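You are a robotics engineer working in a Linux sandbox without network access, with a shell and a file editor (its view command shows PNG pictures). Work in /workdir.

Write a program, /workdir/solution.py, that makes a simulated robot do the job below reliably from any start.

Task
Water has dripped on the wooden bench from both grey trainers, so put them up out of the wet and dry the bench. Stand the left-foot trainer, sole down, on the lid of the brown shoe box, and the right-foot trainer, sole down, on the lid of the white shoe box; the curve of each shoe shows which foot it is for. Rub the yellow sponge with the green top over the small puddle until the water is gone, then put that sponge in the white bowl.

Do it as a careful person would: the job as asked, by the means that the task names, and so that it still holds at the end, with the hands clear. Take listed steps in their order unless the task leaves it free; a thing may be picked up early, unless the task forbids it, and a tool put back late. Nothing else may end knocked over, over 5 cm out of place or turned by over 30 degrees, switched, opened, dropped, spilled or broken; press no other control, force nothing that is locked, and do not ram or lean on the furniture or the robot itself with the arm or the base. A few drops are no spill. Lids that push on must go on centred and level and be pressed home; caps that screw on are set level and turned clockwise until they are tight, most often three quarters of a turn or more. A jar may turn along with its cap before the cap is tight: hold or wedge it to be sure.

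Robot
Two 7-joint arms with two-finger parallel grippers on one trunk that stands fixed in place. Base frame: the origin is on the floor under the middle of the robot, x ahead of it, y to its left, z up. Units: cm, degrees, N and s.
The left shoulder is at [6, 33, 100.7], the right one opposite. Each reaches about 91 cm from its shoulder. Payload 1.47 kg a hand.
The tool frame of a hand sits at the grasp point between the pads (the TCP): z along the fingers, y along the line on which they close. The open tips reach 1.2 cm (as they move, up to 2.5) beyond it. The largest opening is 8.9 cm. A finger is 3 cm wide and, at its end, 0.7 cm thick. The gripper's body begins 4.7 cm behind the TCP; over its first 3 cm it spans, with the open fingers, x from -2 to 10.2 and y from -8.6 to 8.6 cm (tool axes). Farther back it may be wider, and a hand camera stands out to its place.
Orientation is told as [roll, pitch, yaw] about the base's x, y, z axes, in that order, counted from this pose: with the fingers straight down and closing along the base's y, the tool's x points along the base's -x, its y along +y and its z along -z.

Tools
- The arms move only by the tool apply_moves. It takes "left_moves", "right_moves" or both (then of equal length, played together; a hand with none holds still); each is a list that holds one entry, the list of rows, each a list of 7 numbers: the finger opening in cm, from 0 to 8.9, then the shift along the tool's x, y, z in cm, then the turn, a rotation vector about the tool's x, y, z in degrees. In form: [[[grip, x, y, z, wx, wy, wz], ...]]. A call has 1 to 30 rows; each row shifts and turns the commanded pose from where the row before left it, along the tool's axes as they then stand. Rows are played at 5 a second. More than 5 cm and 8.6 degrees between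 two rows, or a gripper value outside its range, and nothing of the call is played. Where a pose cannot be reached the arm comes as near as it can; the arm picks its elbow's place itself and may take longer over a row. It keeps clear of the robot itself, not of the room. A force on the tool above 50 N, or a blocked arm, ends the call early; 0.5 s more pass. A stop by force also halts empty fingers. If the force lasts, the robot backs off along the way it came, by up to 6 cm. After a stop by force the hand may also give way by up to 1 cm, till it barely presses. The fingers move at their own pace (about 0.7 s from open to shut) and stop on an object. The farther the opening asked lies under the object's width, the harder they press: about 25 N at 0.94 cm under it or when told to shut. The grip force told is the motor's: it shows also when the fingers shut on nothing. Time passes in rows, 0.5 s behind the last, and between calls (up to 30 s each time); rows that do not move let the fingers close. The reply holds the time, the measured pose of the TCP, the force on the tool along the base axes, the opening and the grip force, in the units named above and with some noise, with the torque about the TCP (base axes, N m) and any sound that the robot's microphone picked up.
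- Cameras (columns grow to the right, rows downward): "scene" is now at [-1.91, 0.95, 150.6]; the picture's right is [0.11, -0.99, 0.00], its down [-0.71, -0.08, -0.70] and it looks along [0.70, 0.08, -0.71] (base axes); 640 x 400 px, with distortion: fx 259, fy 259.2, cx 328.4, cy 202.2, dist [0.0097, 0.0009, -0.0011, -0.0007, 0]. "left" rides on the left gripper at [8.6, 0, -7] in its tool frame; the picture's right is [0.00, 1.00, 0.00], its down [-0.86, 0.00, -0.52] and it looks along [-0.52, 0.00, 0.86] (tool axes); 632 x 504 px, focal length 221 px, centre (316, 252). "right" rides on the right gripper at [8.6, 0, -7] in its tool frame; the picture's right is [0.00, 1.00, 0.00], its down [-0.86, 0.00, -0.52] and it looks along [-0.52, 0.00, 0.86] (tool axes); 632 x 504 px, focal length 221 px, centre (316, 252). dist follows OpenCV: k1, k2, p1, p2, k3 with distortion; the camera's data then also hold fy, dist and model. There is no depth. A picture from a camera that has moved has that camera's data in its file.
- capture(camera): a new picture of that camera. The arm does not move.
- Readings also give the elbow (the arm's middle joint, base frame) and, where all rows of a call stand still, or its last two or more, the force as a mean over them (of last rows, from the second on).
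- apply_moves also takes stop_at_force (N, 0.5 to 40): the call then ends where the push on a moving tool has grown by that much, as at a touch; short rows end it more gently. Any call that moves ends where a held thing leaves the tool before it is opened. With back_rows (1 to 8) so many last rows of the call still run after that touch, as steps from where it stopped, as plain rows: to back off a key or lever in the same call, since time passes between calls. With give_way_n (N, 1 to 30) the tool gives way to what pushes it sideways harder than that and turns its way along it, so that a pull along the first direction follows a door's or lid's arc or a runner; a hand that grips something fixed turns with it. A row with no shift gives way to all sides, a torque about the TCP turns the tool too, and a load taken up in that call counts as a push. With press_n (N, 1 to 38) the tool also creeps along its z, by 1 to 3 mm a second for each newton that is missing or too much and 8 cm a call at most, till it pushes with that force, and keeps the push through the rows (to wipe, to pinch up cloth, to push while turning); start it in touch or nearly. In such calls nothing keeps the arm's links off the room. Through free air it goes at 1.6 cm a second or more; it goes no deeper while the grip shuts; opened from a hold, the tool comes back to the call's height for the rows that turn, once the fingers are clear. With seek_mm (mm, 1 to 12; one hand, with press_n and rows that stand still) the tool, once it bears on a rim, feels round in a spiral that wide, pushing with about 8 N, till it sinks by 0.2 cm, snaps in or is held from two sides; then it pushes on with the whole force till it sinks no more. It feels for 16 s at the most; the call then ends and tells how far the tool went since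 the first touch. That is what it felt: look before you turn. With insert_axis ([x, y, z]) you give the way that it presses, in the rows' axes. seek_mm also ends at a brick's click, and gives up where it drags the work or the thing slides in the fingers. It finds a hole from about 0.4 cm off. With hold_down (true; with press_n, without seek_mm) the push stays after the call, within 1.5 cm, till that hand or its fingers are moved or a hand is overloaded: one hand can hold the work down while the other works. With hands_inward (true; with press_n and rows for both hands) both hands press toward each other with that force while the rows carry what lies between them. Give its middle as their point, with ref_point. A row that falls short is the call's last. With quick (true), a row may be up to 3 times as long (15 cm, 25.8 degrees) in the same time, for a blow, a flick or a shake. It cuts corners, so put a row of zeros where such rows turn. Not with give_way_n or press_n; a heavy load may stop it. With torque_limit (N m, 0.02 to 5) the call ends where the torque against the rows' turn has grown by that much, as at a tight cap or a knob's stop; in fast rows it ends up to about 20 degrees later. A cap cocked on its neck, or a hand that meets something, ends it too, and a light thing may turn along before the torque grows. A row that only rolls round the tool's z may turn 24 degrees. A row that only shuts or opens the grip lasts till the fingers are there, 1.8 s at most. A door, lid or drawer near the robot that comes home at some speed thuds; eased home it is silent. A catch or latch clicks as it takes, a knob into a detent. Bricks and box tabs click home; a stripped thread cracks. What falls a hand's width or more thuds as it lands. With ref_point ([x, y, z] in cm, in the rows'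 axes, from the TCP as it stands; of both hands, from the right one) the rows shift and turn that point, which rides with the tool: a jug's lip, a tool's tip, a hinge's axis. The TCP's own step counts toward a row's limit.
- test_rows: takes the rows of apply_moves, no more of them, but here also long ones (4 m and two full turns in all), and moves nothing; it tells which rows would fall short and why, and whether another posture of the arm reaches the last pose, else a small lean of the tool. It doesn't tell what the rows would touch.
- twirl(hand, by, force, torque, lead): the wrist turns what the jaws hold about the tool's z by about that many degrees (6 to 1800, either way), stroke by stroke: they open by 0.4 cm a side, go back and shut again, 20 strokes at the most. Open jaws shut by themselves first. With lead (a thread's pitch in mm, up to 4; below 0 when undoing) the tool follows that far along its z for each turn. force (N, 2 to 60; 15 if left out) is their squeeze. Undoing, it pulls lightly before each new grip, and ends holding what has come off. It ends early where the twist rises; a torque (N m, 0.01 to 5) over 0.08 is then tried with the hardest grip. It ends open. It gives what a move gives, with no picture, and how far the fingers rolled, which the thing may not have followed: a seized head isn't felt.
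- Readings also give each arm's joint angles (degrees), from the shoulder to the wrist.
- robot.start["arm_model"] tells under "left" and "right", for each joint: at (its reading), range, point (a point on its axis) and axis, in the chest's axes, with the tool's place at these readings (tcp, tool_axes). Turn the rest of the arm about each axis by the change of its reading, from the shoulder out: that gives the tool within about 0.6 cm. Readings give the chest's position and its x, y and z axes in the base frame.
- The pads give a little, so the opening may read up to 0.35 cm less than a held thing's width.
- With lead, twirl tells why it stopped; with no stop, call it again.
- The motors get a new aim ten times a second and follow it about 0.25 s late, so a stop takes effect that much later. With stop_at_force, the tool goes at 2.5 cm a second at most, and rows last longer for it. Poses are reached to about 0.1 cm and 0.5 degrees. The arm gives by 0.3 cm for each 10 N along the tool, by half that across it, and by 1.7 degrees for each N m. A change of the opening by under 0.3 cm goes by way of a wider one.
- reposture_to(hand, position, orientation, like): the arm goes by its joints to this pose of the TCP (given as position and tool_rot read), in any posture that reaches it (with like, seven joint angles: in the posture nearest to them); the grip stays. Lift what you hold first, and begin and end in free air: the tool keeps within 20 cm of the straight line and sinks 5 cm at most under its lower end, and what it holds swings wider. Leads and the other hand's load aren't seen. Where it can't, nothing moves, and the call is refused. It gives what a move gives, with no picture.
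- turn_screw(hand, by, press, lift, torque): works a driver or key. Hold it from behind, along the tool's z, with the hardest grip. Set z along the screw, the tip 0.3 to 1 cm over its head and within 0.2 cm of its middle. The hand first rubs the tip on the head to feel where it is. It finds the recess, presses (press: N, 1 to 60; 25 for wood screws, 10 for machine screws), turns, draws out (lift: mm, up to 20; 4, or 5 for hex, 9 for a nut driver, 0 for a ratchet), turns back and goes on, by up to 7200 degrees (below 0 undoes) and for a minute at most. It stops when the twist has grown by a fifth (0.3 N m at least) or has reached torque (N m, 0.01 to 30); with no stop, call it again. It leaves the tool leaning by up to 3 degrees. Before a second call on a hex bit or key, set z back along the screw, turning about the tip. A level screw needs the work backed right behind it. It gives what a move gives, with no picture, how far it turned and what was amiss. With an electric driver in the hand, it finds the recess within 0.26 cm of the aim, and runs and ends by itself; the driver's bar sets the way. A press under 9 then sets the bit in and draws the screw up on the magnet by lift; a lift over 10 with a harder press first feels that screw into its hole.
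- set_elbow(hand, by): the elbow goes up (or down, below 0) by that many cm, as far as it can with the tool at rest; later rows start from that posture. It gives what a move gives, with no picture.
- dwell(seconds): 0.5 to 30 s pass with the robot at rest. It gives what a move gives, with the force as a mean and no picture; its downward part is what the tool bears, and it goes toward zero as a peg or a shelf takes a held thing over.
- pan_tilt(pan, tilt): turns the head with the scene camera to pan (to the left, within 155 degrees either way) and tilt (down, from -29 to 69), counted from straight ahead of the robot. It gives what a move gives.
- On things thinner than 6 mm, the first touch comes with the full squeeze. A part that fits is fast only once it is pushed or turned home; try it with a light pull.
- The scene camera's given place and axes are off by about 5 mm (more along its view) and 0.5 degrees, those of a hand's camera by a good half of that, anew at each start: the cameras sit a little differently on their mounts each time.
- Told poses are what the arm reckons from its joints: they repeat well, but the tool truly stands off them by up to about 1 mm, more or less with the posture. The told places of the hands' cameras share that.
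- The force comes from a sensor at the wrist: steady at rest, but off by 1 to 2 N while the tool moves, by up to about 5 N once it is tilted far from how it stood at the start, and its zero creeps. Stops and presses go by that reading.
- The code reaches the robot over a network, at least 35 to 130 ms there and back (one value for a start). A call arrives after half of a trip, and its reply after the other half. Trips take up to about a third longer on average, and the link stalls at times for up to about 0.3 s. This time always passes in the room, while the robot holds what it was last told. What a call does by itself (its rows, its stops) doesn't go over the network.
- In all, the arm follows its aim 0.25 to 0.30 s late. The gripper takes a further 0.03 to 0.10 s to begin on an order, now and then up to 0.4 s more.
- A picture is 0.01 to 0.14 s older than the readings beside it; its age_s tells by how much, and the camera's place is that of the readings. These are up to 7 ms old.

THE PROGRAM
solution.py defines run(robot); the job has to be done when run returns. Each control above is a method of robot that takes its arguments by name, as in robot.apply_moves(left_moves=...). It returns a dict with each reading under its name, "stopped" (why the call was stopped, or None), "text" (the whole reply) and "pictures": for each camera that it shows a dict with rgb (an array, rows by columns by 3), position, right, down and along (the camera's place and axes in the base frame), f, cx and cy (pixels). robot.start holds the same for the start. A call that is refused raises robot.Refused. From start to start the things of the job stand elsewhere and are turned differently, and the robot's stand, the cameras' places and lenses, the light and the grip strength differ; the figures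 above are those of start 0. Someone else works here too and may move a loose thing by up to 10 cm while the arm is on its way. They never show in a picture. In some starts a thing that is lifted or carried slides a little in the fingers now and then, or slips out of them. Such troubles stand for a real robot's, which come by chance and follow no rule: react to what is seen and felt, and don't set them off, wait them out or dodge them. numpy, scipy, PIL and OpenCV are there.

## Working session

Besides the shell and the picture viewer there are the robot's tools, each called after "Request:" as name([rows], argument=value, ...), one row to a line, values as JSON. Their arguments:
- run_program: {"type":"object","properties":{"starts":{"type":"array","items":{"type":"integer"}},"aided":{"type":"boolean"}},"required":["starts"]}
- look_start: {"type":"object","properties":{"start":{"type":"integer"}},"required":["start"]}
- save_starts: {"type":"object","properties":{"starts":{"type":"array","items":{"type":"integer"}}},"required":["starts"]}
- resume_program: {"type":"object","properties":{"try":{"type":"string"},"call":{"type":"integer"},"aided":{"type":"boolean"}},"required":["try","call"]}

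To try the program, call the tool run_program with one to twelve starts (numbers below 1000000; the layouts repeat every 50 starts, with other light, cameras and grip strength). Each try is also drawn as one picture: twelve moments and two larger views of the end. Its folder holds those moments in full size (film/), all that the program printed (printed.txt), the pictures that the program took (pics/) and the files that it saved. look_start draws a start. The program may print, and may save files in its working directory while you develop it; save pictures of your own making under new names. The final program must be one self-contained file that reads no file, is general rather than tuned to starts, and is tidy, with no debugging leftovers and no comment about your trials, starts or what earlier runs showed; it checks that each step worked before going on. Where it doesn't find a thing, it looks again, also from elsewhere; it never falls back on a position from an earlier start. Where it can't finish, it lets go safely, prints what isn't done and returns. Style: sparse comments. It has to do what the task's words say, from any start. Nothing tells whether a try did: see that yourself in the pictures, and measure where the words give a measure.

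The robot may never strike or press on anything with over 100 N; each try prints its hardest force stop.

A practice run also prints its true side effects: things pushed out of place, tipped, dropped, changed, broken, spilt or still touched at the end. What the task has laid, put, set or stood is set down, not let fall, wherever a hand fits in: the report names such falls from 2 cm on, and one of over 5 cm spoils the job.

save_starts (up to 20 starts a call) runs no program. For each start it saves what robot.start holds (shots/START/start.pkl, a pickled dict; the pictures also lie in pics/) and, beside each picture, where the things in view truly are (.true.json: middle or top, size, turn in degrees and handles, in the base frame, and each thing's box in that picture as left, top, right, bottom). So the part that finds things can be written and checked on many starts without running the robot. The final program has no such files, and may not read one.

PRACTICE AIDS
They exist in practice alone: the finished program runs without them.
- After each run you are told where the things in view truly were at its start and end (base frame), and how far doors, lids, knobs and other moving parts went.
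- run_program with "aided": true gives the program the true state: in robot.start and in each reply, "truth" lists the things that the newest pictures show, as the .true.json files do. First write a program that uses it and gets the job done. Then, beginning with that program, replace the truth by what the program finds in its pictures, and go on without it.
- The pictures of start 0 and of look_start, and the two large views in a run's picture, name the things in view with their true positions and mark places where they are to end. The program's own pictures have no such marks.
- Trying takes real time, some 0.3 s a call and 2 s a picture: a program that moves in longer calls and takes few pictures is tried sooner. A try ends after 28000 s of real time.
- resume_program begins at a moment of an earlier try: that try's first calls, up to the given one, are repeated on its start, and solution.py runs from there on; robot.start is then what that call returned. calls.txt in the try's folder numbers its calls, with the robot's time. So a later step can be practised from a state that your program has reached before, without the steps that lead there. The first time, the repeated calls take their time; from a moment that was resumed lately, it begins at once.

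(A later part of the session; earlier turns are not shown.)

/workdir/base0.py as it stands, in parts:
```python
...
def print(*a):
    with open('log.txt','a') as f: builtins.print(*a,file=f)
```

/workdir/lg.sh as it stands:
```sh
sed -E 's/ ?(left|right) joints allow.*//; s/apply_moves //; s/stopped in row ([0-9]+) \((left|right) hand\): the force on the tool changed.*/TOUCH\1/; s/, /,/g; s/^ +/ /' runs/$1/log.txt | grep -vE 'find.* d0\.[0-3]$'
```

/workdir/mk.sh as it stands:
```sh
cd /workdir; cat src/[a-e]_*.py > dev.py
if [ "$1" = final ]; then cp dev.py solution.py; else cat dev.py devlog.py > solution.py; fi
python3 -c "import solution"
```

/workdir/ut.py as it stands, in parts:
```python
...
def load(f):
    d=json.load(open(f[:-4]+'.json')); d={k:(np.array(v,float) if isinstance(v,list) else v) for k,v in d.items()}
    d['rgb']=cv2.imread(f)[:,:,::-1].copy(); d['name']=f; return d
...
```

Request:
run_program(starts=[152,154,156,158,160,161,162,164,165,166,167,168], aided=true)

```text
start 152: the program ran to its end; ended at 218 s after 99 calls; force stops 0; side effects: trainer right tipped; trainer right lace was pushed out of place; trainer right was dropped, not set down; trainer was let fall 21 cm into its place; picture: runs/018_start152/film.png
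truly, at the start (base frame, cm): trainer middle [38.8, 36.4, 83.8], turned -9.0 degrees; box lid middle [72.0, 26.0, 88.2], turned -90.0 degrees; trainer middle [43.1, -44.6, 83.8], turned 161.0 degrees; box lid middle [72.0, -28.0, 88.2], turned -90.0 degrees; sponge middle [56.4, -11.8, 79.6]; serving bowl middle [75.0, -1.0, 82.0], turned -90.0 degrees; shoelace middle [39.1, 38.0, 84.9]
truly, at the end (base frame, cm): trainer middle [70.0, 27.1, 95.7], turned 174.0 degrees; box lid middle [72.0, 26.0, 88.1], turned -90.0 degrees; trainer middle [55.5, -29.9, 83.2], turned -138.0 degrees; box lid middle [72.4, -28.0, 88.1], turned -89.0 degrees; sponge middle [74.9, -0.8, 81.2]; serving bowl middle [75.0, -1.0, 82.0], turned -90.0 degrees
truly, parts that move: middle drawer of the bench slides from 0 (shut) to 360 (open) mm: 0 at the start, 0 to 0 on the way, 0 at the end; left drawer of the bench slides from 0 (shut) to 360 (open) mm: 0 at the start, 0 to 0 on the way, 0 at the end; spray bottle trigger turns from 0 (shut) to 20 (open) degrees: -0 at the start, -0 to -0 on the way, -0 at the end; right drawer of the bench slides from 0 (shut) to 360 (open) mm: 0 at the start, 0 to 0 on the way, 0 at the end
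Setback: the right hand has lost its hold.
Setback: the right trainer is not to be seen.
Setback: the right trainer is not to be seen.
Setback: the right hand has lost its hold.
Not done: the right trainer is not on the white box.

start 154: the program ran to its end; ended at 303 s after 132 calls; force stops 0; side effects: trainer left tipped; trainer left was dropped, not set down; trainer right was dropped, not set down; trainer was let fall 14 cm into its place; trainer was let fall 15 cm into its place; picture: runs/018_start154/film.png
truly, at the start (base frame, cm): trainer middle [53.2, 30.5, 83.8], turned -60.0 degrees; box lid middle [82.0, 21.0, 88.2], turned -90.0 degrees; trainer middle [55.1, -51.7, 83.8], turned 154.0 degrees; box lid middle [82.0, -33.0, 88.2], turned -90.0 degrees; sponge middle [65.4, 5.3, 79.6]; serving bowl middle [85.0, -6.0, 82.0], turned -90.0 degrees; shoelace middle [54.6, 31.2, 84.9]
truly, at the end (base frame, cm): trainer middle [60.7, 15.6, 84.2], turned -46.0 degrees; box lid middle [82.3, 20.9, 88.1], turned -90.0 degrees; trainer middle [60.0, -43.8, 88.8], turned -96.0 degrees; box lid middle [83.1, -33.1, 88.1], turned -87.0 degrees; sponge middle [66.1, 4.7, 79.7]; serving bowl middle [85.0, -6.0, 82.0], turned -90.0 degrees
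truly, parts that move: left drawer of the bench slides from 0 (shut) to 360 (open) mm: 0 at the start, 0 to 0 on the way, 0 at the end; middle drawer of the bench slides from 0 (shut) to 360 (open) mm: 0 at the start, 0 to 0 on the way, 0 at the end; spray bottle trigger turns from 0 (shut) to 20 (open) degrees: -0 at the start, -0 to -0 on the way, -0 at the end; right drawer of the bench slides from 0 (shut) to 360 (open) mm: 0 at the start, 0 to 0 on the way, 0 at the end
Setback: the left hand has lost its hold.
Setback: the left trainer is not to be seen.
Setback: the left trainer is not to be seen.
Setback: the right hand has lost its hold.
Setback: the right trainer is not to be seen.
Setback: the right trainer is not to be seen.
Setback: the sponge is out of sight.
Setback: the sponge is out of sight.
Setback: the sponge is out of sight.
Setback: the sponge is out of sight.
Setback: the sponge is out of sight.
Setback: the sponge is out of sight.
Setback: the sponge is out of sight.
Setback: the sponge is out of sight.
Setback: the sponge is out of sight.
Setback: the sponge is out of sight.
Not done: the left trainer is not on the brown box; the right trainer is not on the white box; the puddle is not wiped up; the sponge is not in the bowl.

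start 156: the program ran to its end; ended at 236 s after 110 calls; force stops 0; side effects: trainer right was dropped, not set down; trainer was let fall 10 cm into its place; picture: runs/018_start156/film.png
truly, at the start (base frame, cm): trainer middle [32.6, 45.0, 83.8], turned -6.0 degrees; box lid middle [62.0, 31.0, 88.2], turned -90.0 degrees; trainer middle [31.8, -34.2, 83.8], turned 171.0 degrees; box lid middle [62.0, -23.0, 88.2], turned -90.0 degrees; sponge middle [45.5, 6.4, 79.6]; serving bowl middle [83.3, -1.2, 82.0], turned -97.0 degrees; shoelace middle [32.8, 46.6, 84.9]
truly, at the end (base frame, cm): trainer middle [62.6, 31.0, 95.7], turned 178.0 degrees; box lid middle [62.9, 31.0, 88.1], turned -89.0 degrees; trainer middle [43.4, -24.6, 90.8], turned -82.0 degrees; box lid middle [62.3, -22.9, 88.1], turned -90.0 degrees; sponge middle [83.3, -1.2, 81.2]; serving bowl middle [83.3, -1.2, 82.0], turned -97.0 degrees; nail brush middle [35.0, 75.0, 79.7], turned -90.0 degrees
truly, parts that move: left drawer of the bench slides from 0 (shut) to 360 (open) mm: 0 at the start, 0 to 0 on the way, 0 at the end; middle drawer of the bench slides from 0 (shut) to 360 (open) mm: 0 at the start, 0 to 0 on the way, 0 at the end; spray bottle trigger turns from 0 (shut) to 20 (open) degrees: -0 at the start, -0 to -0 on the way, -0 at the end; right drawer of the bench slides from 0 (shut) to 360 (open) mm: 0 at the start, 0 to 0 on the way, 0 at the end
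Setback: the left hand has lost its hold.
Setback: the right hand has lost its hold.
Setback: the right trainer is not to be seen.
Setback: the right trainer is not to be seen.
Setback: the left hand has lost its hold.
Not done: the right trainer is not on the white box.

start 158: the program ran to its end; ended at 199 s after 93 calls; force stops 0; side effects: trainer right was dropped, not set down; sponge was dropped, not set down; trainer left was dropped, not set down; trainer was let fall 15 cm into its place; picture: runs/018_start158/film.png
truly, at the start (base frame, cm): trainer middle [35.3, 43.8, 83.8], turned -13.0 degrees; box lid middle [62.0, 31.0, 88.2], turned -90.0 degrees; trainer middle [32.9, -35.6, 83.8], turned 171.0 degrees; box lid middle [62.0, -23.0, 88.2], turned -90.0 degrees; sponge middle [45.4, 10.4, 79.6]; serving bowl middle [87.8, 3.6, 82.0], turned 88.0 degrees; shoelace middle [35.8, 45.3, 84.9]
truly, at the end (base frame, cm): trainer middle [62.2, 30.7, 95.7], turned -178.0 degrees; box lid middle [62.0, 31.0, 88.2], turned -90.0 degrees; trainer middle [42.4, -30.0, 90.3], turned -84.0 degrees; box lid middle [62.3, -23.2, 88.1], turned -89.0 degrees; sponge middle [88.1, 3.3, 81.2]; serving bowl middle [87.8, 3.6, 82.0], turned 88.0 degrees; shoelace middle [48.6, -27.6, 92.5]; nail brush middle [35.0, 75.0, 79.7], turned -90.0 degrees
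truly, parts that move: left drawer of the bench slides from 0 (shut) to 360 (open) mm: 0 at the start, 0 to 0 on the way, 0 at the end; middle drawer of the bench slides from 0 (shut) to 360 (open) mm: 0 at the start, 0 to 0 on the way, 0 at the end; spray bottle trigger turns from 0 (shut) to 20 (open) degrees: -0 at the start, -0 to -0 on the way, -0 at the end; right drawer of the bench slides from 0 (shut) to 360 (open) mm: 0 at the start, 0 to 0 on the way, 0 at the end
Setback: the left hand has lost its hold.
Setback: the right hand has lost its hold.
Setback: the right trainer is out of sight.
Setback: the right trainer is out of sight.
Setback: the right trainer is out of sight.
Setback: the right trainer is out of sight.
Setback: the left hand has lost its hold.
Not done: the right trainer is not on the white box.

start 160: the program ran to its end; ended at 224 s after 106 calls; force stops 0; side effects: none; picture: runs/018_start160/film.png
truly, at the start (base frame, cm): trainer middle [32.3, 37.1, 83.8], turned -3.0 degrees; box lid middle [62.0, 31.0, 88.2], turned -90.0 degrees; trainer middle [26.4, -30.4, 83.8], turned 177.0 degrees; box lid middle [62.0, -23.0, 88.2], turned -90.0 degrees; sponge middle [47.0, 9.6, 79.6]; serving bowl middle [87.3, 2.1, 82.0], turned 87.0 degrees; shoelace middle [32.4, 38.8, 84.9]; shoelace middle [26.5, -35.7, 83.8]; shoe box middle [62.0, -23.0, 83.8], turned -90.0 degrees
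truly, at the end (base frame, cm): trainer middle [61.9, 30.8, 95.7], turned 178.0 degrees; box lid middle [62.0, 31.0, 88.1], turned -90.0 degrees; trainer middle [61.6, -22.8, 96.0], turned 6.0 degrees; box lid middle [62.0, -23.0, 88.2], turned -90.0 degrees; sponge middle [87.6, 1.8, 81.2]; serving bowl middle [87.3, 2.1, 82.0], turned 87.0 degrees; nail brush middle [35.0, 75.0, 79.7], turned -90.0 degrees
truly, parts that move: middle drawer of the bench slides from 0 (shut) to 360 (open) mm: 0 at the start, 0 to 0 on the way, 0 at the end; left drawer of the bench slides from 0 (shut) to 360 (open) mm: 0 at the start, 0 to 0 on the way, 0 at the end; spray bottle trigger turns from 0 (shut) to 20 (open) degrees: -0 at the start, -0 to -0 on the way, -0 at the end; right drawer of the bench slides from 0 (shut) to 360 (open) mm: 0 at the start, 0 to 0 on the way, 0 at the end
Setback: the left hand has lost its hold.
Setback: the right arm falls short.
Setback: the left hand has lost its hold.
Both trainers are up, the bench is dry and the sponge is in the bowl.

start 161: the program ran to its end; ended at 257 s after 121 calls; force stops 0; side effects: trainer left tipped; trainer left was dropped, not set down; trainer was let fall 15 cm into its place; picture: runs/018_start161/film.png
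truly, at the start (base frame, cm): trainer middle [50.1, 35.0, 83.8], turned -26.0 degrees; box lid middle [77.0, 26.0, 88.2], turned -90.0 degrees; trainer middle [43.3, -47.7, 83.8], turned 170.0 degrees; box lid middle [77.0, -28.0, 88.2], turned -90.0 degrees; sponge middle [61.2, -3.9, 79.6]; serving bowl middle [80.0, -1.0, 82.0], turned -90.0 degrees; shoelace middle [50.9, 36.4, 84.9]
truly, at the end (base frame, cm): trainer middle [52.9, 18.1, 82.8], turned 17.0 degrees; box lid middle [77.2, 25.8, 88.1], turned -90.0 degrees; trainer middle [77.3, -28.7, 96.0], turned -11.0 degrees; box lid middle [77.0, -28.0, 88.2], turned -90.0 degrees; sponge middle [80.0, -1.0, 81.2]; serving bowl middle [80.0, -1.0, 82.0], turned -90.0 degrees
truly, parts that move: left drawer of the bench slides from 0 (shut) to 360 (open) mm: 0 at the start, 0 to 0 on the way, 0 at the end; middle drawer of the bench slides from 0 (shut) to 360 (open) mm: 0 at the start, 0 to 0 on the way, 0 at the end; spray bottle trigger turns from 0 (shut) to 20 (open) degrees: -0 at the start, -0 to -0 on the way, -0 at the end; right drawer of the bench slides from 0 (shut) to 360 (open) mm: 0 at the start, 0 to 0 on the way, 0 at the end
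Setback: the left hand has lost its hold.
Setback: the left trainer is not to be seen.
Setback: the left trainer is not to be seen.
Setback: the right arm falls short.
Setback: the left hand has lost its hold.
Not done: the left trainer is not on the brown box.

start 162: the program ran to its end; ended at 218 s after 106 calls; force stops 0; side effects: sponge was dropped, not set down; trainer left was dropped, not set down; picture: runs/018_start162/film.png
truly, at the start (base frame, cm): trainer middle [39.5, 35.5, 83.8], turned 22.0 degrees; box lid middle [72.0, 21.0, 88.2], turned -90.0 degrees; trainer middle [42.1, -42.6, 83.8], turned -137.0 degrees; box lid middle [72.0, -33.0, 88.2], turned -90.0 degrees; sponge middle [59.6, -10.6, 79.6]; serving bowl middle [75.0, -6.0, 82.0], turned -90.0 degrees; shoelace middle [39.0, 37.1, 84.9]
truly, at the end (base frame, cm): trainer middle [71.7, 21.5, 95.7], turned 180.0 degrees; box lid middle [72.0, 21.0, 88.1], turned -90.0 degrees; trainer middle [73.8, -33.1, 95.7], turned -5.0 degrees; box lid middle [73.9, -32.8, 88.1], turned -92.0 degrees; sponge middle [75.1, -6.2, 81.2]; serving bowl middle [75.0, -6.0, 82.0], turned -90.0 degrees; nail brush middle [45.0, 65.0, 79.7], turned -90.0 degrees
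truly, parts that move: left drawer of the bench slides from 0 (shut) to 360 (open) mm: 0 at the start, 0 to 0 on the way, 0 at the end; middle drawer of the bench slides from 0 (shut) to 360 (open) mm: 0 at the start, 0 to 0 on the way, 0 at the end; spray bottle trigger turns from 0 (shut) to 20 (open) degrees: -0 at the start, -0 to -0 on the way, -0 at the end; right drawer of the bench slides from 0 (shut) to 360 (open) mm: 0 at the start, 0 to 0 on the way, 0 at the end
Setback: the left hand has lost its hold.
Setback: the right hand has lost its hold.
Setback: the right hand has lost its hold.
Both trainers are up, the bench is dry and the sponge is in the bowl.

start 164: the program ran to its end; ended at 241 s after 113 calls; force stops 0; side effects: none; picture: runs/018_start164/film.png
truly, at the start (base frame, cm): trainer middle [50.4, 36.9, 83.8], turned -12.0 degrees; box lid middle [82.0, 26.0, 88.2], turned -90.0 degrees; trainer middle [53.9, -34.2, 83.8], turned 180.0 degrees; box lid middle [82.0, -28.0, 88.2], turned -90.0 degrees; sponge middle [69.1, 2.6, 79.6]; serving bowl middle [85.0, -1.0, 82.0], turned -90.0 degrees; shoelace middle [50.8, 38.4, 84.9]
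truly, at the end (base frame, cm): trainer middle [82.0, 25.9, 95.7], turned -163.0 degrees; box lid middle [82.0, 26.0, 88.1], turned -90.0 degrees; trainer middle [85.7, -28.9, 95.7], turned -143.0 degrees; box lid middle [85.8, -28.9, 88.1], turned -79.0 degrees; sponge middle [84.8, -0.9, 81.2]; serving bowl middle [85.0, -1.0, 82.0], turned -90.0 degrees
truly, parts that move: middle drawer of the bench slides from 0 (shut) to 360 (open) mm: 0 at the start, 0 to 0 on the way, 0 at the end; left drawer of the bench slides from 0 (shut) to 360 (open) mm: 0 at the start, 0 to 0 on the way, 0 at the end; spray bottle trigger turns from 0 (shut) to 20 (open) degrees: -0 at the start, -0 to -0 on the way, -0 at the end; right drawer of the bench slides from 0 (shut) to 360 (open) mm: 0 at the start, 0 to 0 on the way, 0 at the end
Setback: the left hand has lost its hold.
Setback: the right hand has lost its hold.
Setback: the right hand has lost its hold.
Both trainers are up, the bench is dry and the sponge is in the bowl.

start 165: the program ran to its end; ended at 219 s after 102 calls; force stops 0; side effects: none; picture: runs/018_start165/film.png
truly, at the start (base frame, cm): trainer middle [46.5, 35.1, 83.8], turned -20.0 degrees; box lid middle [77.0, 26.0, 88.2], turned -90.0 degrees; trainer middle [49.6, -49.0, 83.8], turned 152.0 degrees; box lid middle [77.0, -28.0, 88.2], turned -90.0 degrees; sponge middle [60.3, -11.5, 79.6]; serving bowl middle [80.0, -1.0, 82.0], turned -90.0 degrees; shoelace middle [47.1, 36.6, 84.9]
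truly, at the end (base frame, cm): trainer middle [76.0, 26.3, 95.7], turned -177.0 degrees; box lid middle [77.0, 26.0, 88.1], turned -90.0 degrees; trainer middle [77.9, -28.7, 96.0], turned -11.0 degrees; box lid middle [77.0, -28.0, 88.2], turned -90.0 degrees; sponge middle [80.4, -1.2, 81.2]; serving bowl middle [80.0, -1.0, 82.0], turned -90.0 degrees
truly, parts that move: middle drawer of the bench slides from 0 (shut) to 360 (open) mm: 0 at the start, 0 to 0 on the way, 0 at the end; left drawer of the bench slides from 0 (shut) to 360 (open) mm: 0 at the start, 0 to 0 on the way, 0 at the end; spray bottle trigger turns from 0 (shut) to 20 (open) degrees: -0 at the start, -0 to -0 on the way, -0 at the end; right drawer of the bench slides from 0 (shut) to 360 (open) mm: 0 at the start, 0 to 0 on the way, 0 at the end
Setback: the left arm falls short.
Setback: the right hand has lost its hold.
Setback: the right hand has lost its hold.
Both trainers are up, the bench is dry and the sponge is in the bowl.

start 166: the program ran to its end; ended at 345 s after 165 calls; force stops 0; side effects: trainer left tipped; trainer right tipped; trainer left was dropped, not set down; trainer right was dropped, not set down; sponge was dropped, not set down; trainer was let fall 15 cm into its place; picture: runs/018_start166/film.png
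truly, at the start (base frame, cm): trainer middle [55.8, 40.8, 83.8], turned -6.0 degrees; box lid middle [82.0, 31.0, 88.2], turned -90.0 degrees; trainer middle [56.1, -28.3, 83.8], turned -151.0 degrees; box lid middle [82.0, -23.0, 88.2], turned -90.0 degrees; sponge middle [66.5, 5.8, 79.6]; serving bowl middle [85.0, 4.0, 82.0], turned -90.0 degrees
truly, at the end (base frame, cm): trainer middle [59.0, 27.1, 83.2], turned -23.0 degrees; box lid middle [82.1, 30.9, 88.1], turned -90.0 degrees; trainer middle [58.6, -22.0, 82.8], turned 177.0 degrees; box lid middle [82.1, -22.9, 88.2], turned -90.0 degrees; sponge middle [52.4, 7.8, 79.6]; serving bowl middle [85.0, 4.0, 82.0], turned -90.0 degrees
truly, parts that move: middle drawer of the bench slides from 0 (shut) to 360 (open) mm: 0 at the start, 0 to 0 on the way, 0 at the end; left drawer of the bench slides from 0 (shut) to 360 (open) mm: 0 at the start, 0 to 0 on the way, 0 at the end; spray bottle trigger turns from 0 (shut) to 20 (open) degrees: -0 at the start, -0 to -0 on the way, -0 at the end; right drawer of the bench slides from 0 (shut) to 360 (open) mm: 0 at the start, 0 to 0 on the way, 0 at the end
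Setback: the left hand has lost its hold.
Setback: the left trainer is not to be seen.
Setback: the left trainer is not to be seen.
Setback: the right hand has lost its hold.
Setback: the right trainer is not to be seen.
Setback: the right trainer is not to be seen.
Setback: the left hand has lost its hold.
Setback: the sponge is not to be seen.
Setback: the sponge is not to be seen.
Setback: the sponge is not to be seen.
Setback: the sponge is not to be seen.
Not done: the left trainer is not on the brown box; the right trainer is not on the white box; the puddle is not wiped up; the sponge is not in the bowl.

start 167: the program ran to its end; ended at 213 s after 102 calls; force stops 0; side effects: trainer left was dropped, not set down; sponge was dropped, not set down; trainer right was dropped, not set down; trainer was let fall 7 cm into its place; picture: runs/018_start167/film.png
truly, at the start (base frame, cm): trainer middle [56.6, 25.2, 83.8], turned -28.0 degrees; box lid middle [82.0, 21.0, 88.2], turned -90.0 degrees; trainer middle [48.5, -43.5, 83.8], turned 159.0 degrees; box lid middle [82.0, -33.0, 88.2], turned -90.0 degrees; sponge middle [66.7, -1.0, 79.6]; serving bowl middle [85.0, -6.0, 82.0], turned -90.0 degrees; shoelace middle [57.4, 26.5, 84.9]
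truly, at the end (base frame, cm): trainer middle [62.8, 22.3, 90.7], turned -96.0 degrees; box lid middle [82.1, 21.0, 88.1], turned -90.0 degrees; trainer middle [85.1, -31.4, 96.0], turned -142.0 degrees; box lid middle [84.7, -32.0, 88.1], turned -84.0 degrees; sponge middle [85.4, -6.1, 81.2]; serving bowl middle [85.0, -6.0, 82.0], turned -90.0 degrees
truly, parts that move: middle drawer of the bench slides from 0 (shut) to 360 (open) mm: 0 at the start, 0 to 0 on the way, 0 at the end; left drawer of the bench slides from 0 (shut) to 360 (open) mm: 0 at the start, 0 to 0 on the way, 0 at the end; right drawer of the bench slides from 0 (shut) to 360 (open) mm: 0 at the start, 0 to 0 on the way, 0 at the end
Setback: the left hand has lost its hold.
Setback: the left trainer is out of sight.
Setback: the left trainer is out of sight.
Setback: the left trainer is out of sight.
Setback: the left trainer is out of sight.
Setback: the right hand has lost its hold.
Setback: the right hand has lost its hold.
Not done: the left trainer is not on the brown box.

start 168: the program ran to its end; ended at 302 s after 131 calls; force stops 0; side effects: trainer right tipped; trainer right lace was pushed out of place; picture: runs/018_start168/film.png
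truly, at the start (base frame, cm): trainer middle [48.9, 32.1, 83.8], turned 0.0 degrees; box lid middle [77.0, 26.0, 88.2], turned -90.0 degrees; trainer middle [46.9, -50.2, 83.8], turned -176.0 degrees; box lid middle [77.0, -28.0, 88.2], turned -90.0 degrees; sponge middle [61.2, -13.4, 79.6]; serving bowl middle [80.0, -1.0, 82.0], turned -90.0 degrees; shoelace middle [49.0, 33.8, 84.9]
truly, at the end (base frame, cm): trainer middle [75.0, 25.6, 95.9], turned 179.0 degrees; box lid middle [77.0, 26.0, 88.2], turned -90.0 degrees; trainer middle [54.8, -26.7, 83.2], turned 167.0 degrees; box lid middle [78.3, -28.2, 88.1], turned -93.0 degrees; sponge middle [79.7, -0.9, 81.2]; serving bowl middle [80.0, -1.0, 82.0], turned -90.0 degrees
truly, parts that move: middle drawer of the bench slides from 0 (shut) to 360 (open) mm: 0 at the start, 0 to 0 on the way, 0 at the end; left drawer of the bench slides from 0 (shut) to 360 (open) mm: 0 at the start, 0 to 0 on the way, 0 at the end; spray bottle trigger turns from 0 (shut) to 20 (open) degrees: -0 at the start, -0 to -0 on the way, -0 at the end; right drawer of the bench slides from 0 (shut) to 360 (open) mm: 0 at the start, 0 to 0 on the way, 0 at the end
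Setback: the right hand has lost its hold.
Setback: the right trainer is not to be seen.
Setback: the right trainer is not to be seen.
Setback: the fingers meet something at the sponge.
Setback: the fingers meet something at the sponge.
Setback: the fingers meet something at the sponge.
Setback: the fingers meet something at the sponge.
Setback: the fingers meet something at the sponge.
Setback: the fingers meet something at the sponge.
Setback: the right hand has lost its hold.
Not done: the right trainer is not on the white box; the puddle is not wiped up.
```

```bash
cd /workdir && sh mk.sh
```

```text
(no output)
```

Request:
run_program(starts=[200,201,204,205,206,207,208,209,210,213,215,219])

```text
start 200: the program ran to its end; ended at 168 s after 80 calls; force stops 0; side effects: none; picture: runs/019_start200/film.png
truly, at the start (base frame, cm): trainer middle [54.4, 46.4, 83.8], turned -3.0 degrees; box lid middle [82.0, 31.0, 88.2], turned -90.0 degrees; trainer middle [53.7, -34.5, 83.8], turned -166.0 degrees; box lid middle [82.0, -23.0, 88.2], turned -90.0 degrees; sponge middle [70.4, 7.2, 79.6]; serving bowl middle [85.0, 4.0, 82.0], turned -90.0 degrees; shoelace middle [55.3, -39.6, 83.9]
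truly, at the end (base frame, cm): trainer middle [82.1, 31.3, 95.7], turned -158.0 degrees; box lid middle [82.0, 31.0, 88.1], turned -90.0 degrees; trainer middle [81.8, -23.4, 96.1], turned -25.0 degrees; box lid middle [82.0, -23.0, 88.2], turned -90.0 degrees; sponge middle [85.0, 4.1, 81.2]; serving bowl middle [85.0, 4.0, 82.0], turned -90.0 degrees
truly, parts that move: left drawer of the bench slides from 0 (shut) to 360 (open) mm: 0 at the start, 0 to 0 on the way, 0 at the end; middle drawer of the bench slides from 0 (shut) to 360 (open) mm: 0 at the start, 0 to 0 on the way, 0 at the end; spray bottle trigger turns from 0 (shut) to 20 (open) degrees: -0 at the start, -0 to -0 on the way, -0 at the end; right drawer of the bench slides from 0 (shut) to 360 (open) mm: 0 at the start, 0 to 0 on the way, 0 at the end
Both trainers are up, the bench is dry and the sponge is in the bowl.

start 201: the program ran to its end; ended at 145 s after 70 calls; force stops 0; side effects: none; picture: runs/019_start201/film.png
truly, at the start (base frame, cm): trainer middle [51.0, 26.0, 83.8], turned 6.0 degrees; box lid middle [77.0, 21.0, 88.2], turned -90.0 degrees; trainer middle [54.2, -44.8, 83.8], turned -176.0 degrees; box lid middle [77.0, -33.0, 88.2], turned -90.0 degrees; sponge middle [59.7, 2.6, 79.6]; serving bowl middle [80.0, -6.0, 82.0], turned -90.0 degrees; shoelace middle [50.9, 27.7, 84.9]
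truly, at the end (base frame, cm): trainer middle [76.4, 21.5, 95.7], turned -179.0 degrees; box lid middle [77.0, 21.0, 88.1], turned -90.0 degrees; trainer middle [77.0, -33.0, 95.8], turned -10.0 degrees; box lid middle [77.0, -33.0, 88.2], turned -90.0 degrees; sponge middle [79.9, -6.2, 81.2]; serving bowl middle [80.0, -6.0, 82.0], turned -90.0 degrees
truly, parts that move: middle drawer of the bench slides from 0 (shut) to 360 (open) mm: 0 at the start, 0 to 0 on the way, 0 at the end; left drawer of the bench slides from 0 (shut) to 360 (open) mm: 0 at the start, 0 to 0 on the way, 0 at the end; spray bottle trigger turns from 0 (shut) to 20 (open) degrees: -0 at the start, -0 to -0 on the way, -0 at the end; right drawer of the bench slides from 0 (shut) to 360 (open) mm: 0 at the start, 0 to 0 on the way, 0 at the end
Both trainers are up, the bench is dry and the sponge is in the bowl.

start 204: the program ran to its end; ended at 138 s after 63 calls; force stops 0; side effects: none; picture: runs/019_start204/film.png
truly, at the start (base frame, cm): trainer middle [53.2, 30.5, 83.8], turned -60.0 degrees; box lid middle [82.0, 21.0, 88.2], turned -90.0 degrees; trainer middle [55.1, -51.7, 83.8], turned 154.0 degrees; box lid middle [82.0, -33.0, 88.2], turned -90.0 degrees; sponge middle [65.4, 5.3, 79.6]; serving bowl middle [85.0, -6.0, 82.0], turned -90.0 degrees; shoelace middle [54.6, 31.2, 84.9]
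truly, at the end (base frame, cm): trainer middle [82.1, 21.3, 95.7], turned -164.0 degrees; box lid middle [82.0, 21.0, 88.1], turned -90.0 degrees; trainer middle [81.5, -34.0, 95.9], turned -25.0 degrees; box lid middle [82.0, -33.0, 88.2], turned -90.0 degrees; sponge middle [85.1, -6.0, 81.2]; serving bowl middle [85.0, -6.0, 82.0], turned -90.0 degrees
truly, parts that move: left drawer of the bench slides from 0 (shut) to 360 (open) mm: 0 at the start, 0 to 0 on the way, 0 at the end; middle drawer of the bench slides from 0 (shut) to 360 (open) mm: 0 at the start, 0 to 0 on the way, 0 at the end; spray bottle trigger turns from 0 (shut) to 20 (open) degrees: -0 at the start, -0 to -0 on the way, -0 at the end; right drawer of the bench slides from 0 (shut) to 360 (open) mm: 0 at the start, 0 to 0 on the way, 0 at the end
Both trainers are up, the bench is dry and the sponge is in the bowl.

start 205: the program ran to its end; ended at 159 s after 73 calls; force stops 0; side effects: none; picture: runs/019_start205/film.png
truly, at the start (base frame, cm): trainer middle [56.0, 42.1, 83.8], turned -16.0 degrees; box lid middle [82.0, 26.0, 88.2], turned -90.0 degrees; trainer middle [54.7, -34.1, 83.8], turned 166.0 degrees; box lid middle [82.0, -28.0, 88.2], turned -90.0 degrees; sponge middle [69.9, 2.8, 79.6]; serving bowl middle [85.0, -1.0, 82.0], turned -90.0 degrees
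truly, at the end (base frame, cm): trainer middle [81.3, 26.0, 95.7], turned -164.0 degrees; box lid middle [82.0, 26.0, 88.1], turned -90.0 degrees; trainer middle [82.9, -28.8, 95.8], turned -23.0 degrees; box lid middle [82.0, -28.0, 88.2], turned -90.0 degrees; sponge middle [85.6, -0.9, 81.1]; serving bowl middle [85.0, -1.0, 82.0], turned -90.0 degrees
truly, parts that move: left drawer of the bench slides from 0 (shut) to 360 (open) mm: 0 at the start, 0 to 0 on the way, 0 at the end; middle drawer of the bench slides from 0 (shut) to 360 (open) mm: 0 at the start, 0 to 0 on the way, 0 at the end; spray bottle trigger turns from 0 (shut) to 20 (open) degrees: -0 at the start, -0 to -0 on the way, -0 at the end; right drawer of the bench slides from 0 (shut) to 360 (open) mm: 0 at the start, 0 to 0 on the way, 0 at the end
Both trainers are up, the bench is dry and the sponge is in the bowl.

start 206: the program ran to its end; ended at 134 s after 64 calls; force stops 0; side effects: none; picture: runs/019_start206/film.png
truly, at the start (base frame, cm): trainer middle [32.6, 45.0, 83.8], turned -6.0 degrees; box lid middle [62.0, 31.0, 88.2], turned -90.0 degrees; trainer middle [31.8, -34.2, 83.8], turned 171.0 degrees; box lid middle [62.0, -23.0, 88.2], turned -90.0 degrees; sponge middle [45.5, 6.4, 79.6]; serving bowl middle [83.3, -1.2, 82.0], turned -97.0 degrees; shoelace middle [32.8, 46.6, 84.9]; shoelace middle [31.3, -39.4, 83.9]
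truly, at the end (base frame, cm): trainer middle [61.8, 30.6, 95.7], turned 176.0 degrees; box lid middle [62.0, 31.0, 88.2], turned -90.0 degrees; trainer middle [62.0, -23.7, 95.7], turned -1.0 degrees; box lid middle [62.0, -23.0, 88.1], turned -90.0 degrees; sponge middle [83.4, -1.1, 81.2]; serving bowl middle [83.3, -1.2, 82.0], turned -97.0 degrees; nail brush middle [35.0, 75.0, 79.7], turned -90.0 degrees
truly, parts that move: left drawer of the bench slides from 0 (shut) to 360 (open) mm: 0 at the start, 0 to 0 on the way, 0 at the end; middle drawer of the bench slides from 0 (shut) to 360 (open) mm: 0 at the start, 0 to 0 on the way, 0 at the end; spray bottle trigger turns from 0 (shut) to 20 (open) degrees: -0 at the start, -0 to -0 on the way, -0 at the end; right drawer of the bench slides from 0 (shut) to 360 (open) mm: 0 at the start, 0 to 0 on the way, 0 at the end
Both trainers are up, the bench is dry and the sponge is in the bowl.

start 207: the program ran to its end; ended at 136 s after 64 calls; force stops 0; side effects: none; picture: runs/019_start207/film.png
truly, at the start (base frame, cm): trainer middle [57.0, 33.5, 83.8], turned 10.0 degrees; box lid middle [82.0, 26.0, 88.2], turned -90.0 degrees; trainer middle [55.6, -35.3, 83.8], turned -163.0 degrees; box lid middle [82.0, -28.0, 88.2], turned -90.0 degrees; sponge middle [66.3, 9.1, 79.6]; serving bowl middle [85.0, -1.0, 82.0], turned -90.0 degrees; shoelace middle [56.8, 35.1, 84.9]
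truly, at the end (base frame, cm): trainer middle [82.8, 26.5, 95.7], turned -158.0 degrees; box lid middle [82.0, 26.0, 88.1], turned -90.0 degrees; trainer middle [80.9, -27.6, 95.9], turned -17.0 degrees; box lid middle [82.0, -28.0, 88.2], turned -90.0 degrees; sponge middle [85.1, -0.8, 81.2]; serving bowl middle [85.0, -1.0, 82.0], turned -90.0 degrees
truly, parts that move: middle drawer of the bench slides from 0 (shut) to 360 (open) mm: 0 at the start, 0 to 0 on the way, 0 at the end; left drawer of the bench slides from 0 (shut) to 360 (open) mm: 0 at the start, 0 to 0 on the way, 0 at the end; spray bottle trigger turns from 0 (shut) to 20 (open) degrees: -0 at the start, -0 to -0 on the way, -0 at the end; right drawer of the bench slides from 0 (shut) to 360 (open) mm: 0 at the start, 0 to 0 on the way, 0 at the end
Both trainers are up, the bench is dry and the sponge is in the bowl.

start 208: the program ran to its end; ended at 135 s after 64 calls; force stops 0; side effects: none; picture: runs/019_start208/film.png
truly, at the start (base frame, cm): trainer middle [35.3, 43.8, 83.8], turned -13.0 degrees; box lid middle [62.0, 31.0, 88.2], turned -90.0 degrees; trainer middle [32.9, -35.6, 83.8], turned 171.0 degrees; box lid middle [62.0, -23.0, 88.2], turned -90.0 degrees; sponge middle [45.4, 10.4, 79.6]; serving bowl middle [87.8, 3.6, 82.0], turned 88.0 degrees; shoelace middle [35.8, 45.3, 84.9]
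truly, at the end (base frame, cm): trainer middle [61.2, 31.1, 95.7], turned 177.0 degrees; box lid middle [62.0, 31.0, 88.1], turned -90.0 degrees; trainer middle [62.7, -23.0, 95.8], turned -2.0 degrees; box lid middle [62.0, -23.0, 88.2], turned -90.0 degrees; sponge middle [86.9, 3.8, 81.1]; serving bowl middle [87.8, 3.6, 82.0], turned 88.0 degrees; nail brush middle [35.0, 75.0, 79.7], turned -90.0 degrees
truly, parts that move: left drawer of the bench slides from 0 (shut) to 360 (open) mm: 0 at the start, 0 to 0 on the way, 0 at the end; middle drawer of the bench slides from 0 (shut) to 360 (open) mm: 0 at the start, 0 to 0 on the way, 0 at the end; spray bottle trigger turns from 0 (shut) to 20 (open) degrees: -0 at the start, -0 to -0 on the way, -0 at the end; right drawer of the bench slides from 0 (shut) to 360 (open) mm: 0 at the start, 0 to 0 on the way, 0 at the end
Both trainers are up, the bench is dry and the sponge is in the bowl.

start 209: the program ran to its end; ended at 171 s after 79 calls; force stops 0; side effects: none; picture: runs/019_start209/film.png
truly, at the start (base frame, cm): trainer middle [53.9, 33.0, 83.8], turned -8.0 degrees; box lid middle [77.0, 21.0, 88.2], turned -90.0 degrees; trainer middle [47.4, -58.7, 83.8], turned 159.0 degrees; box lid middle [77.0, -33.0, 88.2], turned -90.0 degrees; sponge middle [66.2, -5.7, 79.6]; serving bowl middle [81.9, -6.1, 82.0], turned -3.0 degrees; shoelace middle [54.2, 34.6, 84.9]
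truly, at the end (base frame, cm): trainer middle [76.7, 21.4, 95.7], turned -179.0 degrees; box lid middle [77.0, 21.0, 88.1], turned -90.0 degrees; trainer middle [77.4, -33.3, 95.7], turned -10.0 degrees; box lid middle [76.9, -33.1, 88.1], turned -90.0 degrees; sponge middle [81.9, -6.2, 81.2]; serving bowl middle [81.9, -6.1, 82.0], turned -3.0 degrees
truly, parts that move: left drawer of the bench slides from 0 (shut) to 360 (open) mm: 0 at the start, 0 to 0 on the way, 0 at the end; middle drawer of the bench slides from 0 (shut) to 360 (open) mm: 0 at the start, 0 to 0 on the way, 0 at the end; spray bottle trigger turns from 0 (shut) to 20 (open) degrees: -0 at the start, -0 to -0 on the way, -0 at the end; right drawer of the bench slides from 0 (shut) to 360 (open) mm: 0 at the start, 0 to 0 on the way, 0 at the end
Both trainers are up, the bench is dry and the sponge is in the bowl.

start 210: the program ran to its end; ended at 132 s after 64 calls; force stops 0; side effects: none; picture: runs/019_start210/film.png
truly, at the start (base frame, cm): trainer middle [32.3, 37.1, 83.8], turned -3.0 degrees; box lid middle [62.0, 31.0, 88.2], turned -90.0 degrees; trainer middle [26.4, -30.4, 83.8], turned 177.0 degrees; box lid middle [62.0, -23.0, 88.2], turned -90.0 degrees; sponge middle [47.0, 9.6, 79.6]; serving bowl middle [87.3, 2.1, 82.0], turned 87.0 degrees; shoelace middle [32.4, 38.8, 84.9]
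truly, at the end (base frame, cm): trainer middle [61.6, 31.7, 95.7], turned -178.0 degrees; box lid middle [62.0, 31.0, 88.1], turned -90.0 degrees; trainer middle [62.5, -23.2, 95.9], turned -3.0 degrees; box lid middle [62.0, -23.0, 88.2], turned -90.0 degrees; sponge middle [86.3, 2.5, 81.2]; serving bowl middle [87.3, 2.1, 82.0], turned 87.0 degrees; nail brush middle [35.0, 75.0, 79.7], turned -90.0 degrees
truly, parts that move: middle drawer of the bench slides from 0 (shut) to 360 (open) mm: 0 at the start, 0 to 0 on the way, 0 at the end; left drawer of the bench slides from 0 (shut) to 360 (open) mm: 0 at the start, 0 to 0 on the way, 0 at the end; spray bottle trigger turns from 0 (shut) to 20 (open) degrees: -0 at the start, -0 to -0 on the way, -0 at the end; right drawer of the bench slides from 0 (shut) to 360 (open) mm: 0 at the start, 0 to 0 on the way, 0 at the end
Both trainers are up, the bench is dry and the sponge is in the bowl.

start 213: the program ran to its end; ended at 161 s after 73 calls; force stops 0; side effects: none; picture: runs/019_start213/film.png
truly, at the start (base frame, cm): trainer middle [38.3, 25.5, 83.8], turned 15.0 degrees; box lid middle [72.0, 21.0, 88.2], turned -90.0 degrees; trainer middle [43.8, -47.2, 83.8], turned 164.0 degrees; box lid middle [72.0, -33.0, 88.2], turned -90.0 degrees; sponge middle [56.4, -22.4, 79.6]; serving bowl middle [75.0, -6.0, 82.0], turned -90.0 degrees; shoelace middle [38.0, 27.1, 84.9]
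truly, at the end (base frame, cm): trainer middle [71.7, 21.4, 95.7], turned 180.0 degrees; box lid middle [72.0, 21.0, 88.1], turned -90.0 degrees; trainer middle [71.9, -33.6, 95.9], turned -5.0 degrees; box lid middle [72.0, -33.1, 88.2], turned -90.0 degrees; sponge middle [74.8, -6.1, 81.2]; serving bowl middle [75.0, -6.0, 82.0], turned -90.0 degrees; nail brush middle [45.0, 65.0, 79.7], turned -90.0 degrees
truly, parts that move: middle drawer of the bench slides from 0 (shut) to 360 (open) mm: 0 at the start, 0 to 0 on the way, 0 at the end; left drawer of the bench slides from 0 (shut) to 360 (open) mm: 0 at the start, 0 to 0 on the way, 0 at the end; spray bottle trigger turns from 0 (shut) to 20 (open) degrees: -0 at the start, -0 to -0 on the way, -0 at the end; right drawer of the bench slides from 0 (shut) to 360 (open) mm: 0 at the start, 0 to 0 on the way, 0 at the end
Both trainers are up, the bench is dry and the sponge is in the bowl.

start 215: the program ran to its end; ended at 147 s after 70 calls; force stops 0; side effects: none; picture: runs/019_start215/film.png
truly, at the start (base frame, cm): trainer middle [46.5, 35.1, 83.8], turned -20.0 degrees; box lid middle [77.0, 26.0, 88.2], turned -90.0 degrees; trainer middle [49.6, -49.0, 83.8], turned 152.0 degrees; box lid middle [77.0, -28.0, 88.2], turned -90.0 degrees; sponge middle [60.3, -11.5, 79.6]; serving bowl middle [80.0, -1.0, 82.0], turned -90.0 degrees
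truly, at the end (base frame, cm): trainer middle [76.2, 26.1, 95.7], turned -179.0 degrees; box lid middle [77.0, 26.0, 88.1], turned -90.0 degrees; trainer middle [77.1, -28.0, 96.0], turned -9.0 degrees; box lid middle [77.0, -28.0, 88.2], turned -90.0 degrees; sponge middle [80.0, -1.0, 81.2]; serving bowl middle [80.0, -1.0, 82.0], turned -90.0 degrees
truly, parts that move: middle drawer of the bench slides from 0 (shut) to 360 (open) mm: 0 at the start, 0 to 0 on the way, 0 at the end; left drawer of the bench slides from 0 (shut) to 360 (open) mm: 0 at the start, 0 to 0 on the way, 0 at the end; spray bottle trigger turns from 0 (shut) to 20 (open) degrees: -0 at the start, -0 to -0 on the way, -0 at the end; right drawer of the bench slides from 0 (shut) to 360 (open) mm: 0 at the start, 0 to 0 on the way, 0 at the end
Both trainers are up, the bench is dry and the sponge is in the bowl.

start 219: the program ran to its end; ended at 183 s after 85 calls; force stops 1, the hardest at 50 N; side effects: none; picture: runs/019_start219/film.png
truly, at the start (base frame, cm): trainer middle [38.1, 35.4, 83.8], turned 12.0 degrees; box lid middle [67.0, 26.0, 88.2], turned -90.0 degrees; trainer middle [40.0, -33.4, 83.8], turned -168.0 degrees; box lid middle [67.0, -28.0, 88.2], turned -90.0 degrees; sponge middle [68.8, -1.3, 79.6]; serving bowl middle [89.8, -3.5, 82.0], turned -7.0 degrees; shoelace middle [37.8, 37.0, 84.9]
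truly, at the end (base frame, cm): trainer middle [66.9, 26.2, 95.7], turned -180.0 degrees; box lid middle [67.0, 26.0, 88.1], turned -90.0 degrees; trainer middle [67.4, -28.3, 96.1], turned -1.0 degrees; box lid middle [67.0, -28.0, 88.2], turned -90.0 degrees; sponge middle [88.0, -4.0, 81.6]; serving bowl middle [89.8, -3.5, 82.0], turned -7.0 degrees; nail brush middle [40.0, 70.0, 79.7], turned -90.0 degrees
truly, parts that move: middle drawer of the bench slides from 0 (shut) to 360 (open) mm: 0 at the start, 0 to 0 on the way, 0 at the end; left drawer of the bench slides from 0 (shut) to 360 (open) mm: 0 at the start, 0 to 0 on the way, 0 at the end; spray bottle trigger turns from 0 (shut) to 20 (open) degrees: -0 at the start, -0 to -0 on the way, -0 at the end; right drawer of the bench slides from 0 (shut) to 360 (open) mm: 0 at the start, 0 to 0 on the way, 0 at the end
Setback: stopped in row 1 (right hand): the force on the tool passed its limit at 50 N (the readings are from after the stop); the commanded pose is now the measured one.
Both trainers are up, the bench is dry and the sponge is in the bowl.
```

```bash
cd /workdir && sh lg.sh 019_start219 | cut -c1-150 | grep -B12 -A14 TROUBLE; python3 - <<'E'
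import pickle,glob,numpy as np
out=[]
for f in sorted(glob.glob('/workdir/runs/01[34589]*/rec.pkl')):
    st,rec=pickle.load(open(f,'rb')); t=0
    for i,(c,k,r) in enumerate(rec):
        for s in('left','right'):
            m=k.get(s+'_moves')
            if m and len(m[0])==1 and 4.4<m[0][0][0]<4.8: out.append('%s z%.1f F%.0f o%.1f/%.0f %.1fs'%(f[14:17]+f[23:-8],rec[i-1][2][s+'_position'][2],r[s+'_ft_force'][2],r[s+'_opening'],r[s+'_finger_force'],r['time_s']-t))
        t=r.get('time_s',t)
print('; '.join(out))
E
```

```text
#18 35.6s left n1 (70.4 33.3 97.3 h-101 t34) F[0.5,0.0,0.5] o4.95/0.1 
#19 38.8s left n13 (68.5 36.0 105.1 h-101 t34) F[0.1,-0.2,0.2] o4.95/0.1 
#20 45.0s left n28 (28.9 56.0 119.9 h75 t0) F[0.4,-0.7,0.5] o8.89/0.2 
#21 45.0s scene 
 find left trainer  (66.8 26.4 90.0 h-89 t0) s0.87 v0.83 d0.4
#22 48.8s right n13 (43.5 -25.7 99.5 h-84 t32) F[0.0,0.9,0.1] o8.89/0.0 
#23 48.8s right 
 find right trainer  (40.0 -33.4 78.0 h-78 t0) s0.84 v0.88 d1.0
#24 50.5s right n5 (40.6 -22.6 91.0 h-84 t32) F[-0.1,0.8,0.4] o4.99/0.0 
#25 50.5s right 
#26 54.6s right n17 (42.6 -25.9 84.6 h-84 t31) F[0.0,1.1,0.3] o4.99/0.1 
#27 55.7s right n1 (42.6 -25.9 84.7 h-84 t31) F[-1.4,1.0,1.8] o0.97/28.1 stopped in row 1 (right hand): the force on the tool passed its limit at 50 N
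TROUBLE stopped in row 1 (right hand): the force on the tool passed its limit at 50 N (the readings are from after the stop); the commanded pose is no
#28 59.8s right n17 (28.9 -55.8 120.2 h-75 t0) F[0.2,0.3,-0.2] o8.89/0.0 
#29 59.8s scene 
 find right trainer  (44.2 -32.8 78.0 h-104 t0) s0.80 v1.00 d4.1
#30 63.7s right n12 (42.1 -25.4 99.4 h-98 t32) F[-0.2,0.7,0.0] o8.89/0.0 
#31 63.7s right 
 find right trainer  (43.4 -33.0 78.0 h-102 t0) s0.85 v0.91 d0.9
#32 65.8s right n5 (42.8 -22.2 91.0 h-97 t32) F[-0.2,0.9,-0.1] o4.99/0.1 
#33 65.8s right 
#34 70.2s right n17 (41.2 -25.7 84.6 h-97 t31) F[0.0,0.5,-0.3] o4.99/0.1 
#35 71.3s right n1 (41.1 -25.6 84.6 h-97 t31) F[-1.6,0.6,2.5] o1.33/27.9 
#36 73.7s right n9 (41.0 -25.6 102.5 h-97 t31) F[0.0,0.4,-3.0] o1.29/27.7 
#37 73.7s right 
 hold (44.2 -33.3 96.5 h-102 t8) -> (44.1 -33.4 96.8 h-102 t8) s0.77 v0.47
#38 79.7s right n26 (54.4 -34.5 103.6 h100 t34) F[0.3,-0.3,-2.3] o1.29/28.1 
013119 z81.4 F3 o4.8/7 1.9s; 013119 z81.6 F3 o4.8/5 1.2s; 01353 z81.6 F4 o4.8/6 1.2s; 01355 z81.6 F3 o4.8/6 1.2s; 01355 z81.6 F4 o4.8/6 1.2s; 01357 z81.5 F3 o4.8/6 1.2s; 01358 z81.7 F4 o4.8/6 1.3s; 01359 z81.5 F4 o4.8/6 1.2s; 01359 z81.6 F4 o4.8/6 1.2s; 01361 z81.6 F3 o4.8/5 1.2s; 01361 z81.5 F3 o4.8/6 1.1s; 01362 z81.3 F4 o4.8/7 1.8s; 01363 z81.6 F4 o4.8/6 1.2s; 01364 z81.5 F3 o4.8/6 1.1s; 01364 z81.5 F4 o4.8/6 1.1s; 01364 z81.6 F3 o4.8/7 1.2s; 014102 z81.5 F2 o4.8/6 1.8s; 014103 z81.5 F2 o4.9/6 1.3s; 014106 z81.6 F3 o4.8/5 1.8s; 014106 z81.5 F4 o4.8/6 1.7s; 014106 z81.5 F3 o4.8/6 1.7s; 014108 z81.5 F3 o4.8/6 1.2s; 014110 z81.5 F3 o4.8/5 1.2s; 014111 z81.6 F3 o4.8/6 1.0s; 014112 z81.6 F4 o4.9/6 1.2s; 014114 z81.6 F3 o4.8/6 1.6s; 014115 z81.5 F3 o4.8/5 1.3s; 014116 z81.5 F3 o4.8/6 1.2s; 014117 z81.6 F0 o5.9/1 1.7s; 014117 z81.5 F4 o4.7/6 1.2s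; 014118 z81.6 F4 o4.8/6 1.2s; 015102 z81.5 F3 o4.8/6 1.9s; 015106 z81.6 F3 o4.8/6 1.5s; 015106 z81.5 F4 o4.8/6 1.7s; 015106 z81.6 F3 o4.8/6 1.7s; 015110 z81.5 F3 o4.8/5 1.2s; 015117 z81.6 F3 o4.6/7 1.3s; 015150 z81.5 F3 o4.8/6 1.2s; 015151 z81.5 F2 o4.7/6 1.8s; 015153 z81.5 F4 o4.8/6 1.2s; 015155 z81.5 F3 o4.8/6 1.2s; 015157 z81.4 F2 o4.8/6 1.3s; 015159 z81.6 F3 o4.8/6 1.7s; 015163 z81.5 F3 o4.8/7 1.8s; 015169 z81.6 F2 o4.8/5 1.1s; 015169 z81.6 F4 o4.8/6 1.2s; 018152 z81.6 F3 o4.8/5 1.4s; 018152 z81.4 F4 o4.8/7 1.8s; 018156 z81.6 F4 o4.8/6 1.9s; 018156 z81.5 F4 o4.8/6 1.8s; 018158 z81.5 F4 o4.8/6 1.2s; 018158 z81.5 F4 o4.8/5 1.0s; 018160 z81.5 F3 o4.8/5 1.2s; 018160 z81.5 F3 o4.8/6 1.7s; 018161 z81.6 F2 o4.8/6 1.3s; 018161 z81.5 F3 o4.8/7 1.2s; 018162 z81.5 F4 o4.8/6 1.2s; 018162 z81.3 F4 o4.8/7 1.2s; 018164 z81.5 F3 o4.8/6 1.2s; 018164 z81.6 F4 o4.8/6 1.2s; 018165 z81.4 F3 o4.8/6 1.8s; 018165 z81.4 F3 o4.8/6 1.8s; 018166 z81.5 F2 o4.8/6 1.2s; 018167 z81.5 F3 o4.9/6 1.2s; 018167 z81.5 F3 o4.9/6 1.2s; 018168 z82.5 F3 o4.8/5 1.3s; 018168 z81.5 F4 o4.8/6 1.8s; 019200 z81.6 F3 o4.8/6 1.7s; 019201 z81.5 F4 o4.8/6 1.2s; 019204 z81.6 F3 o4.8/6 1.3s; 019205 z81.6 F3 o4.8/6 1.8s; 019206 z81.6 F3 o4.7/7 1.2s; 019207 z81.5 F3 o4.8/6 1.2s; 019208 z81.6 F4 o4.8/6 1.2s; 019209 z81.5 F3 o4.8/6 1.9s; 019210 z81.5 F4 o4.8/6 1.2s; 019213 z81.5 F3 o4.8/6 1.8s; 019215 z81.4 F3 o4.7/6 1.8s; 019219 z81.3 F3 o4.8/7 1.1s; 019219 z81.6 F4 o4.8/7 1.1s
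```

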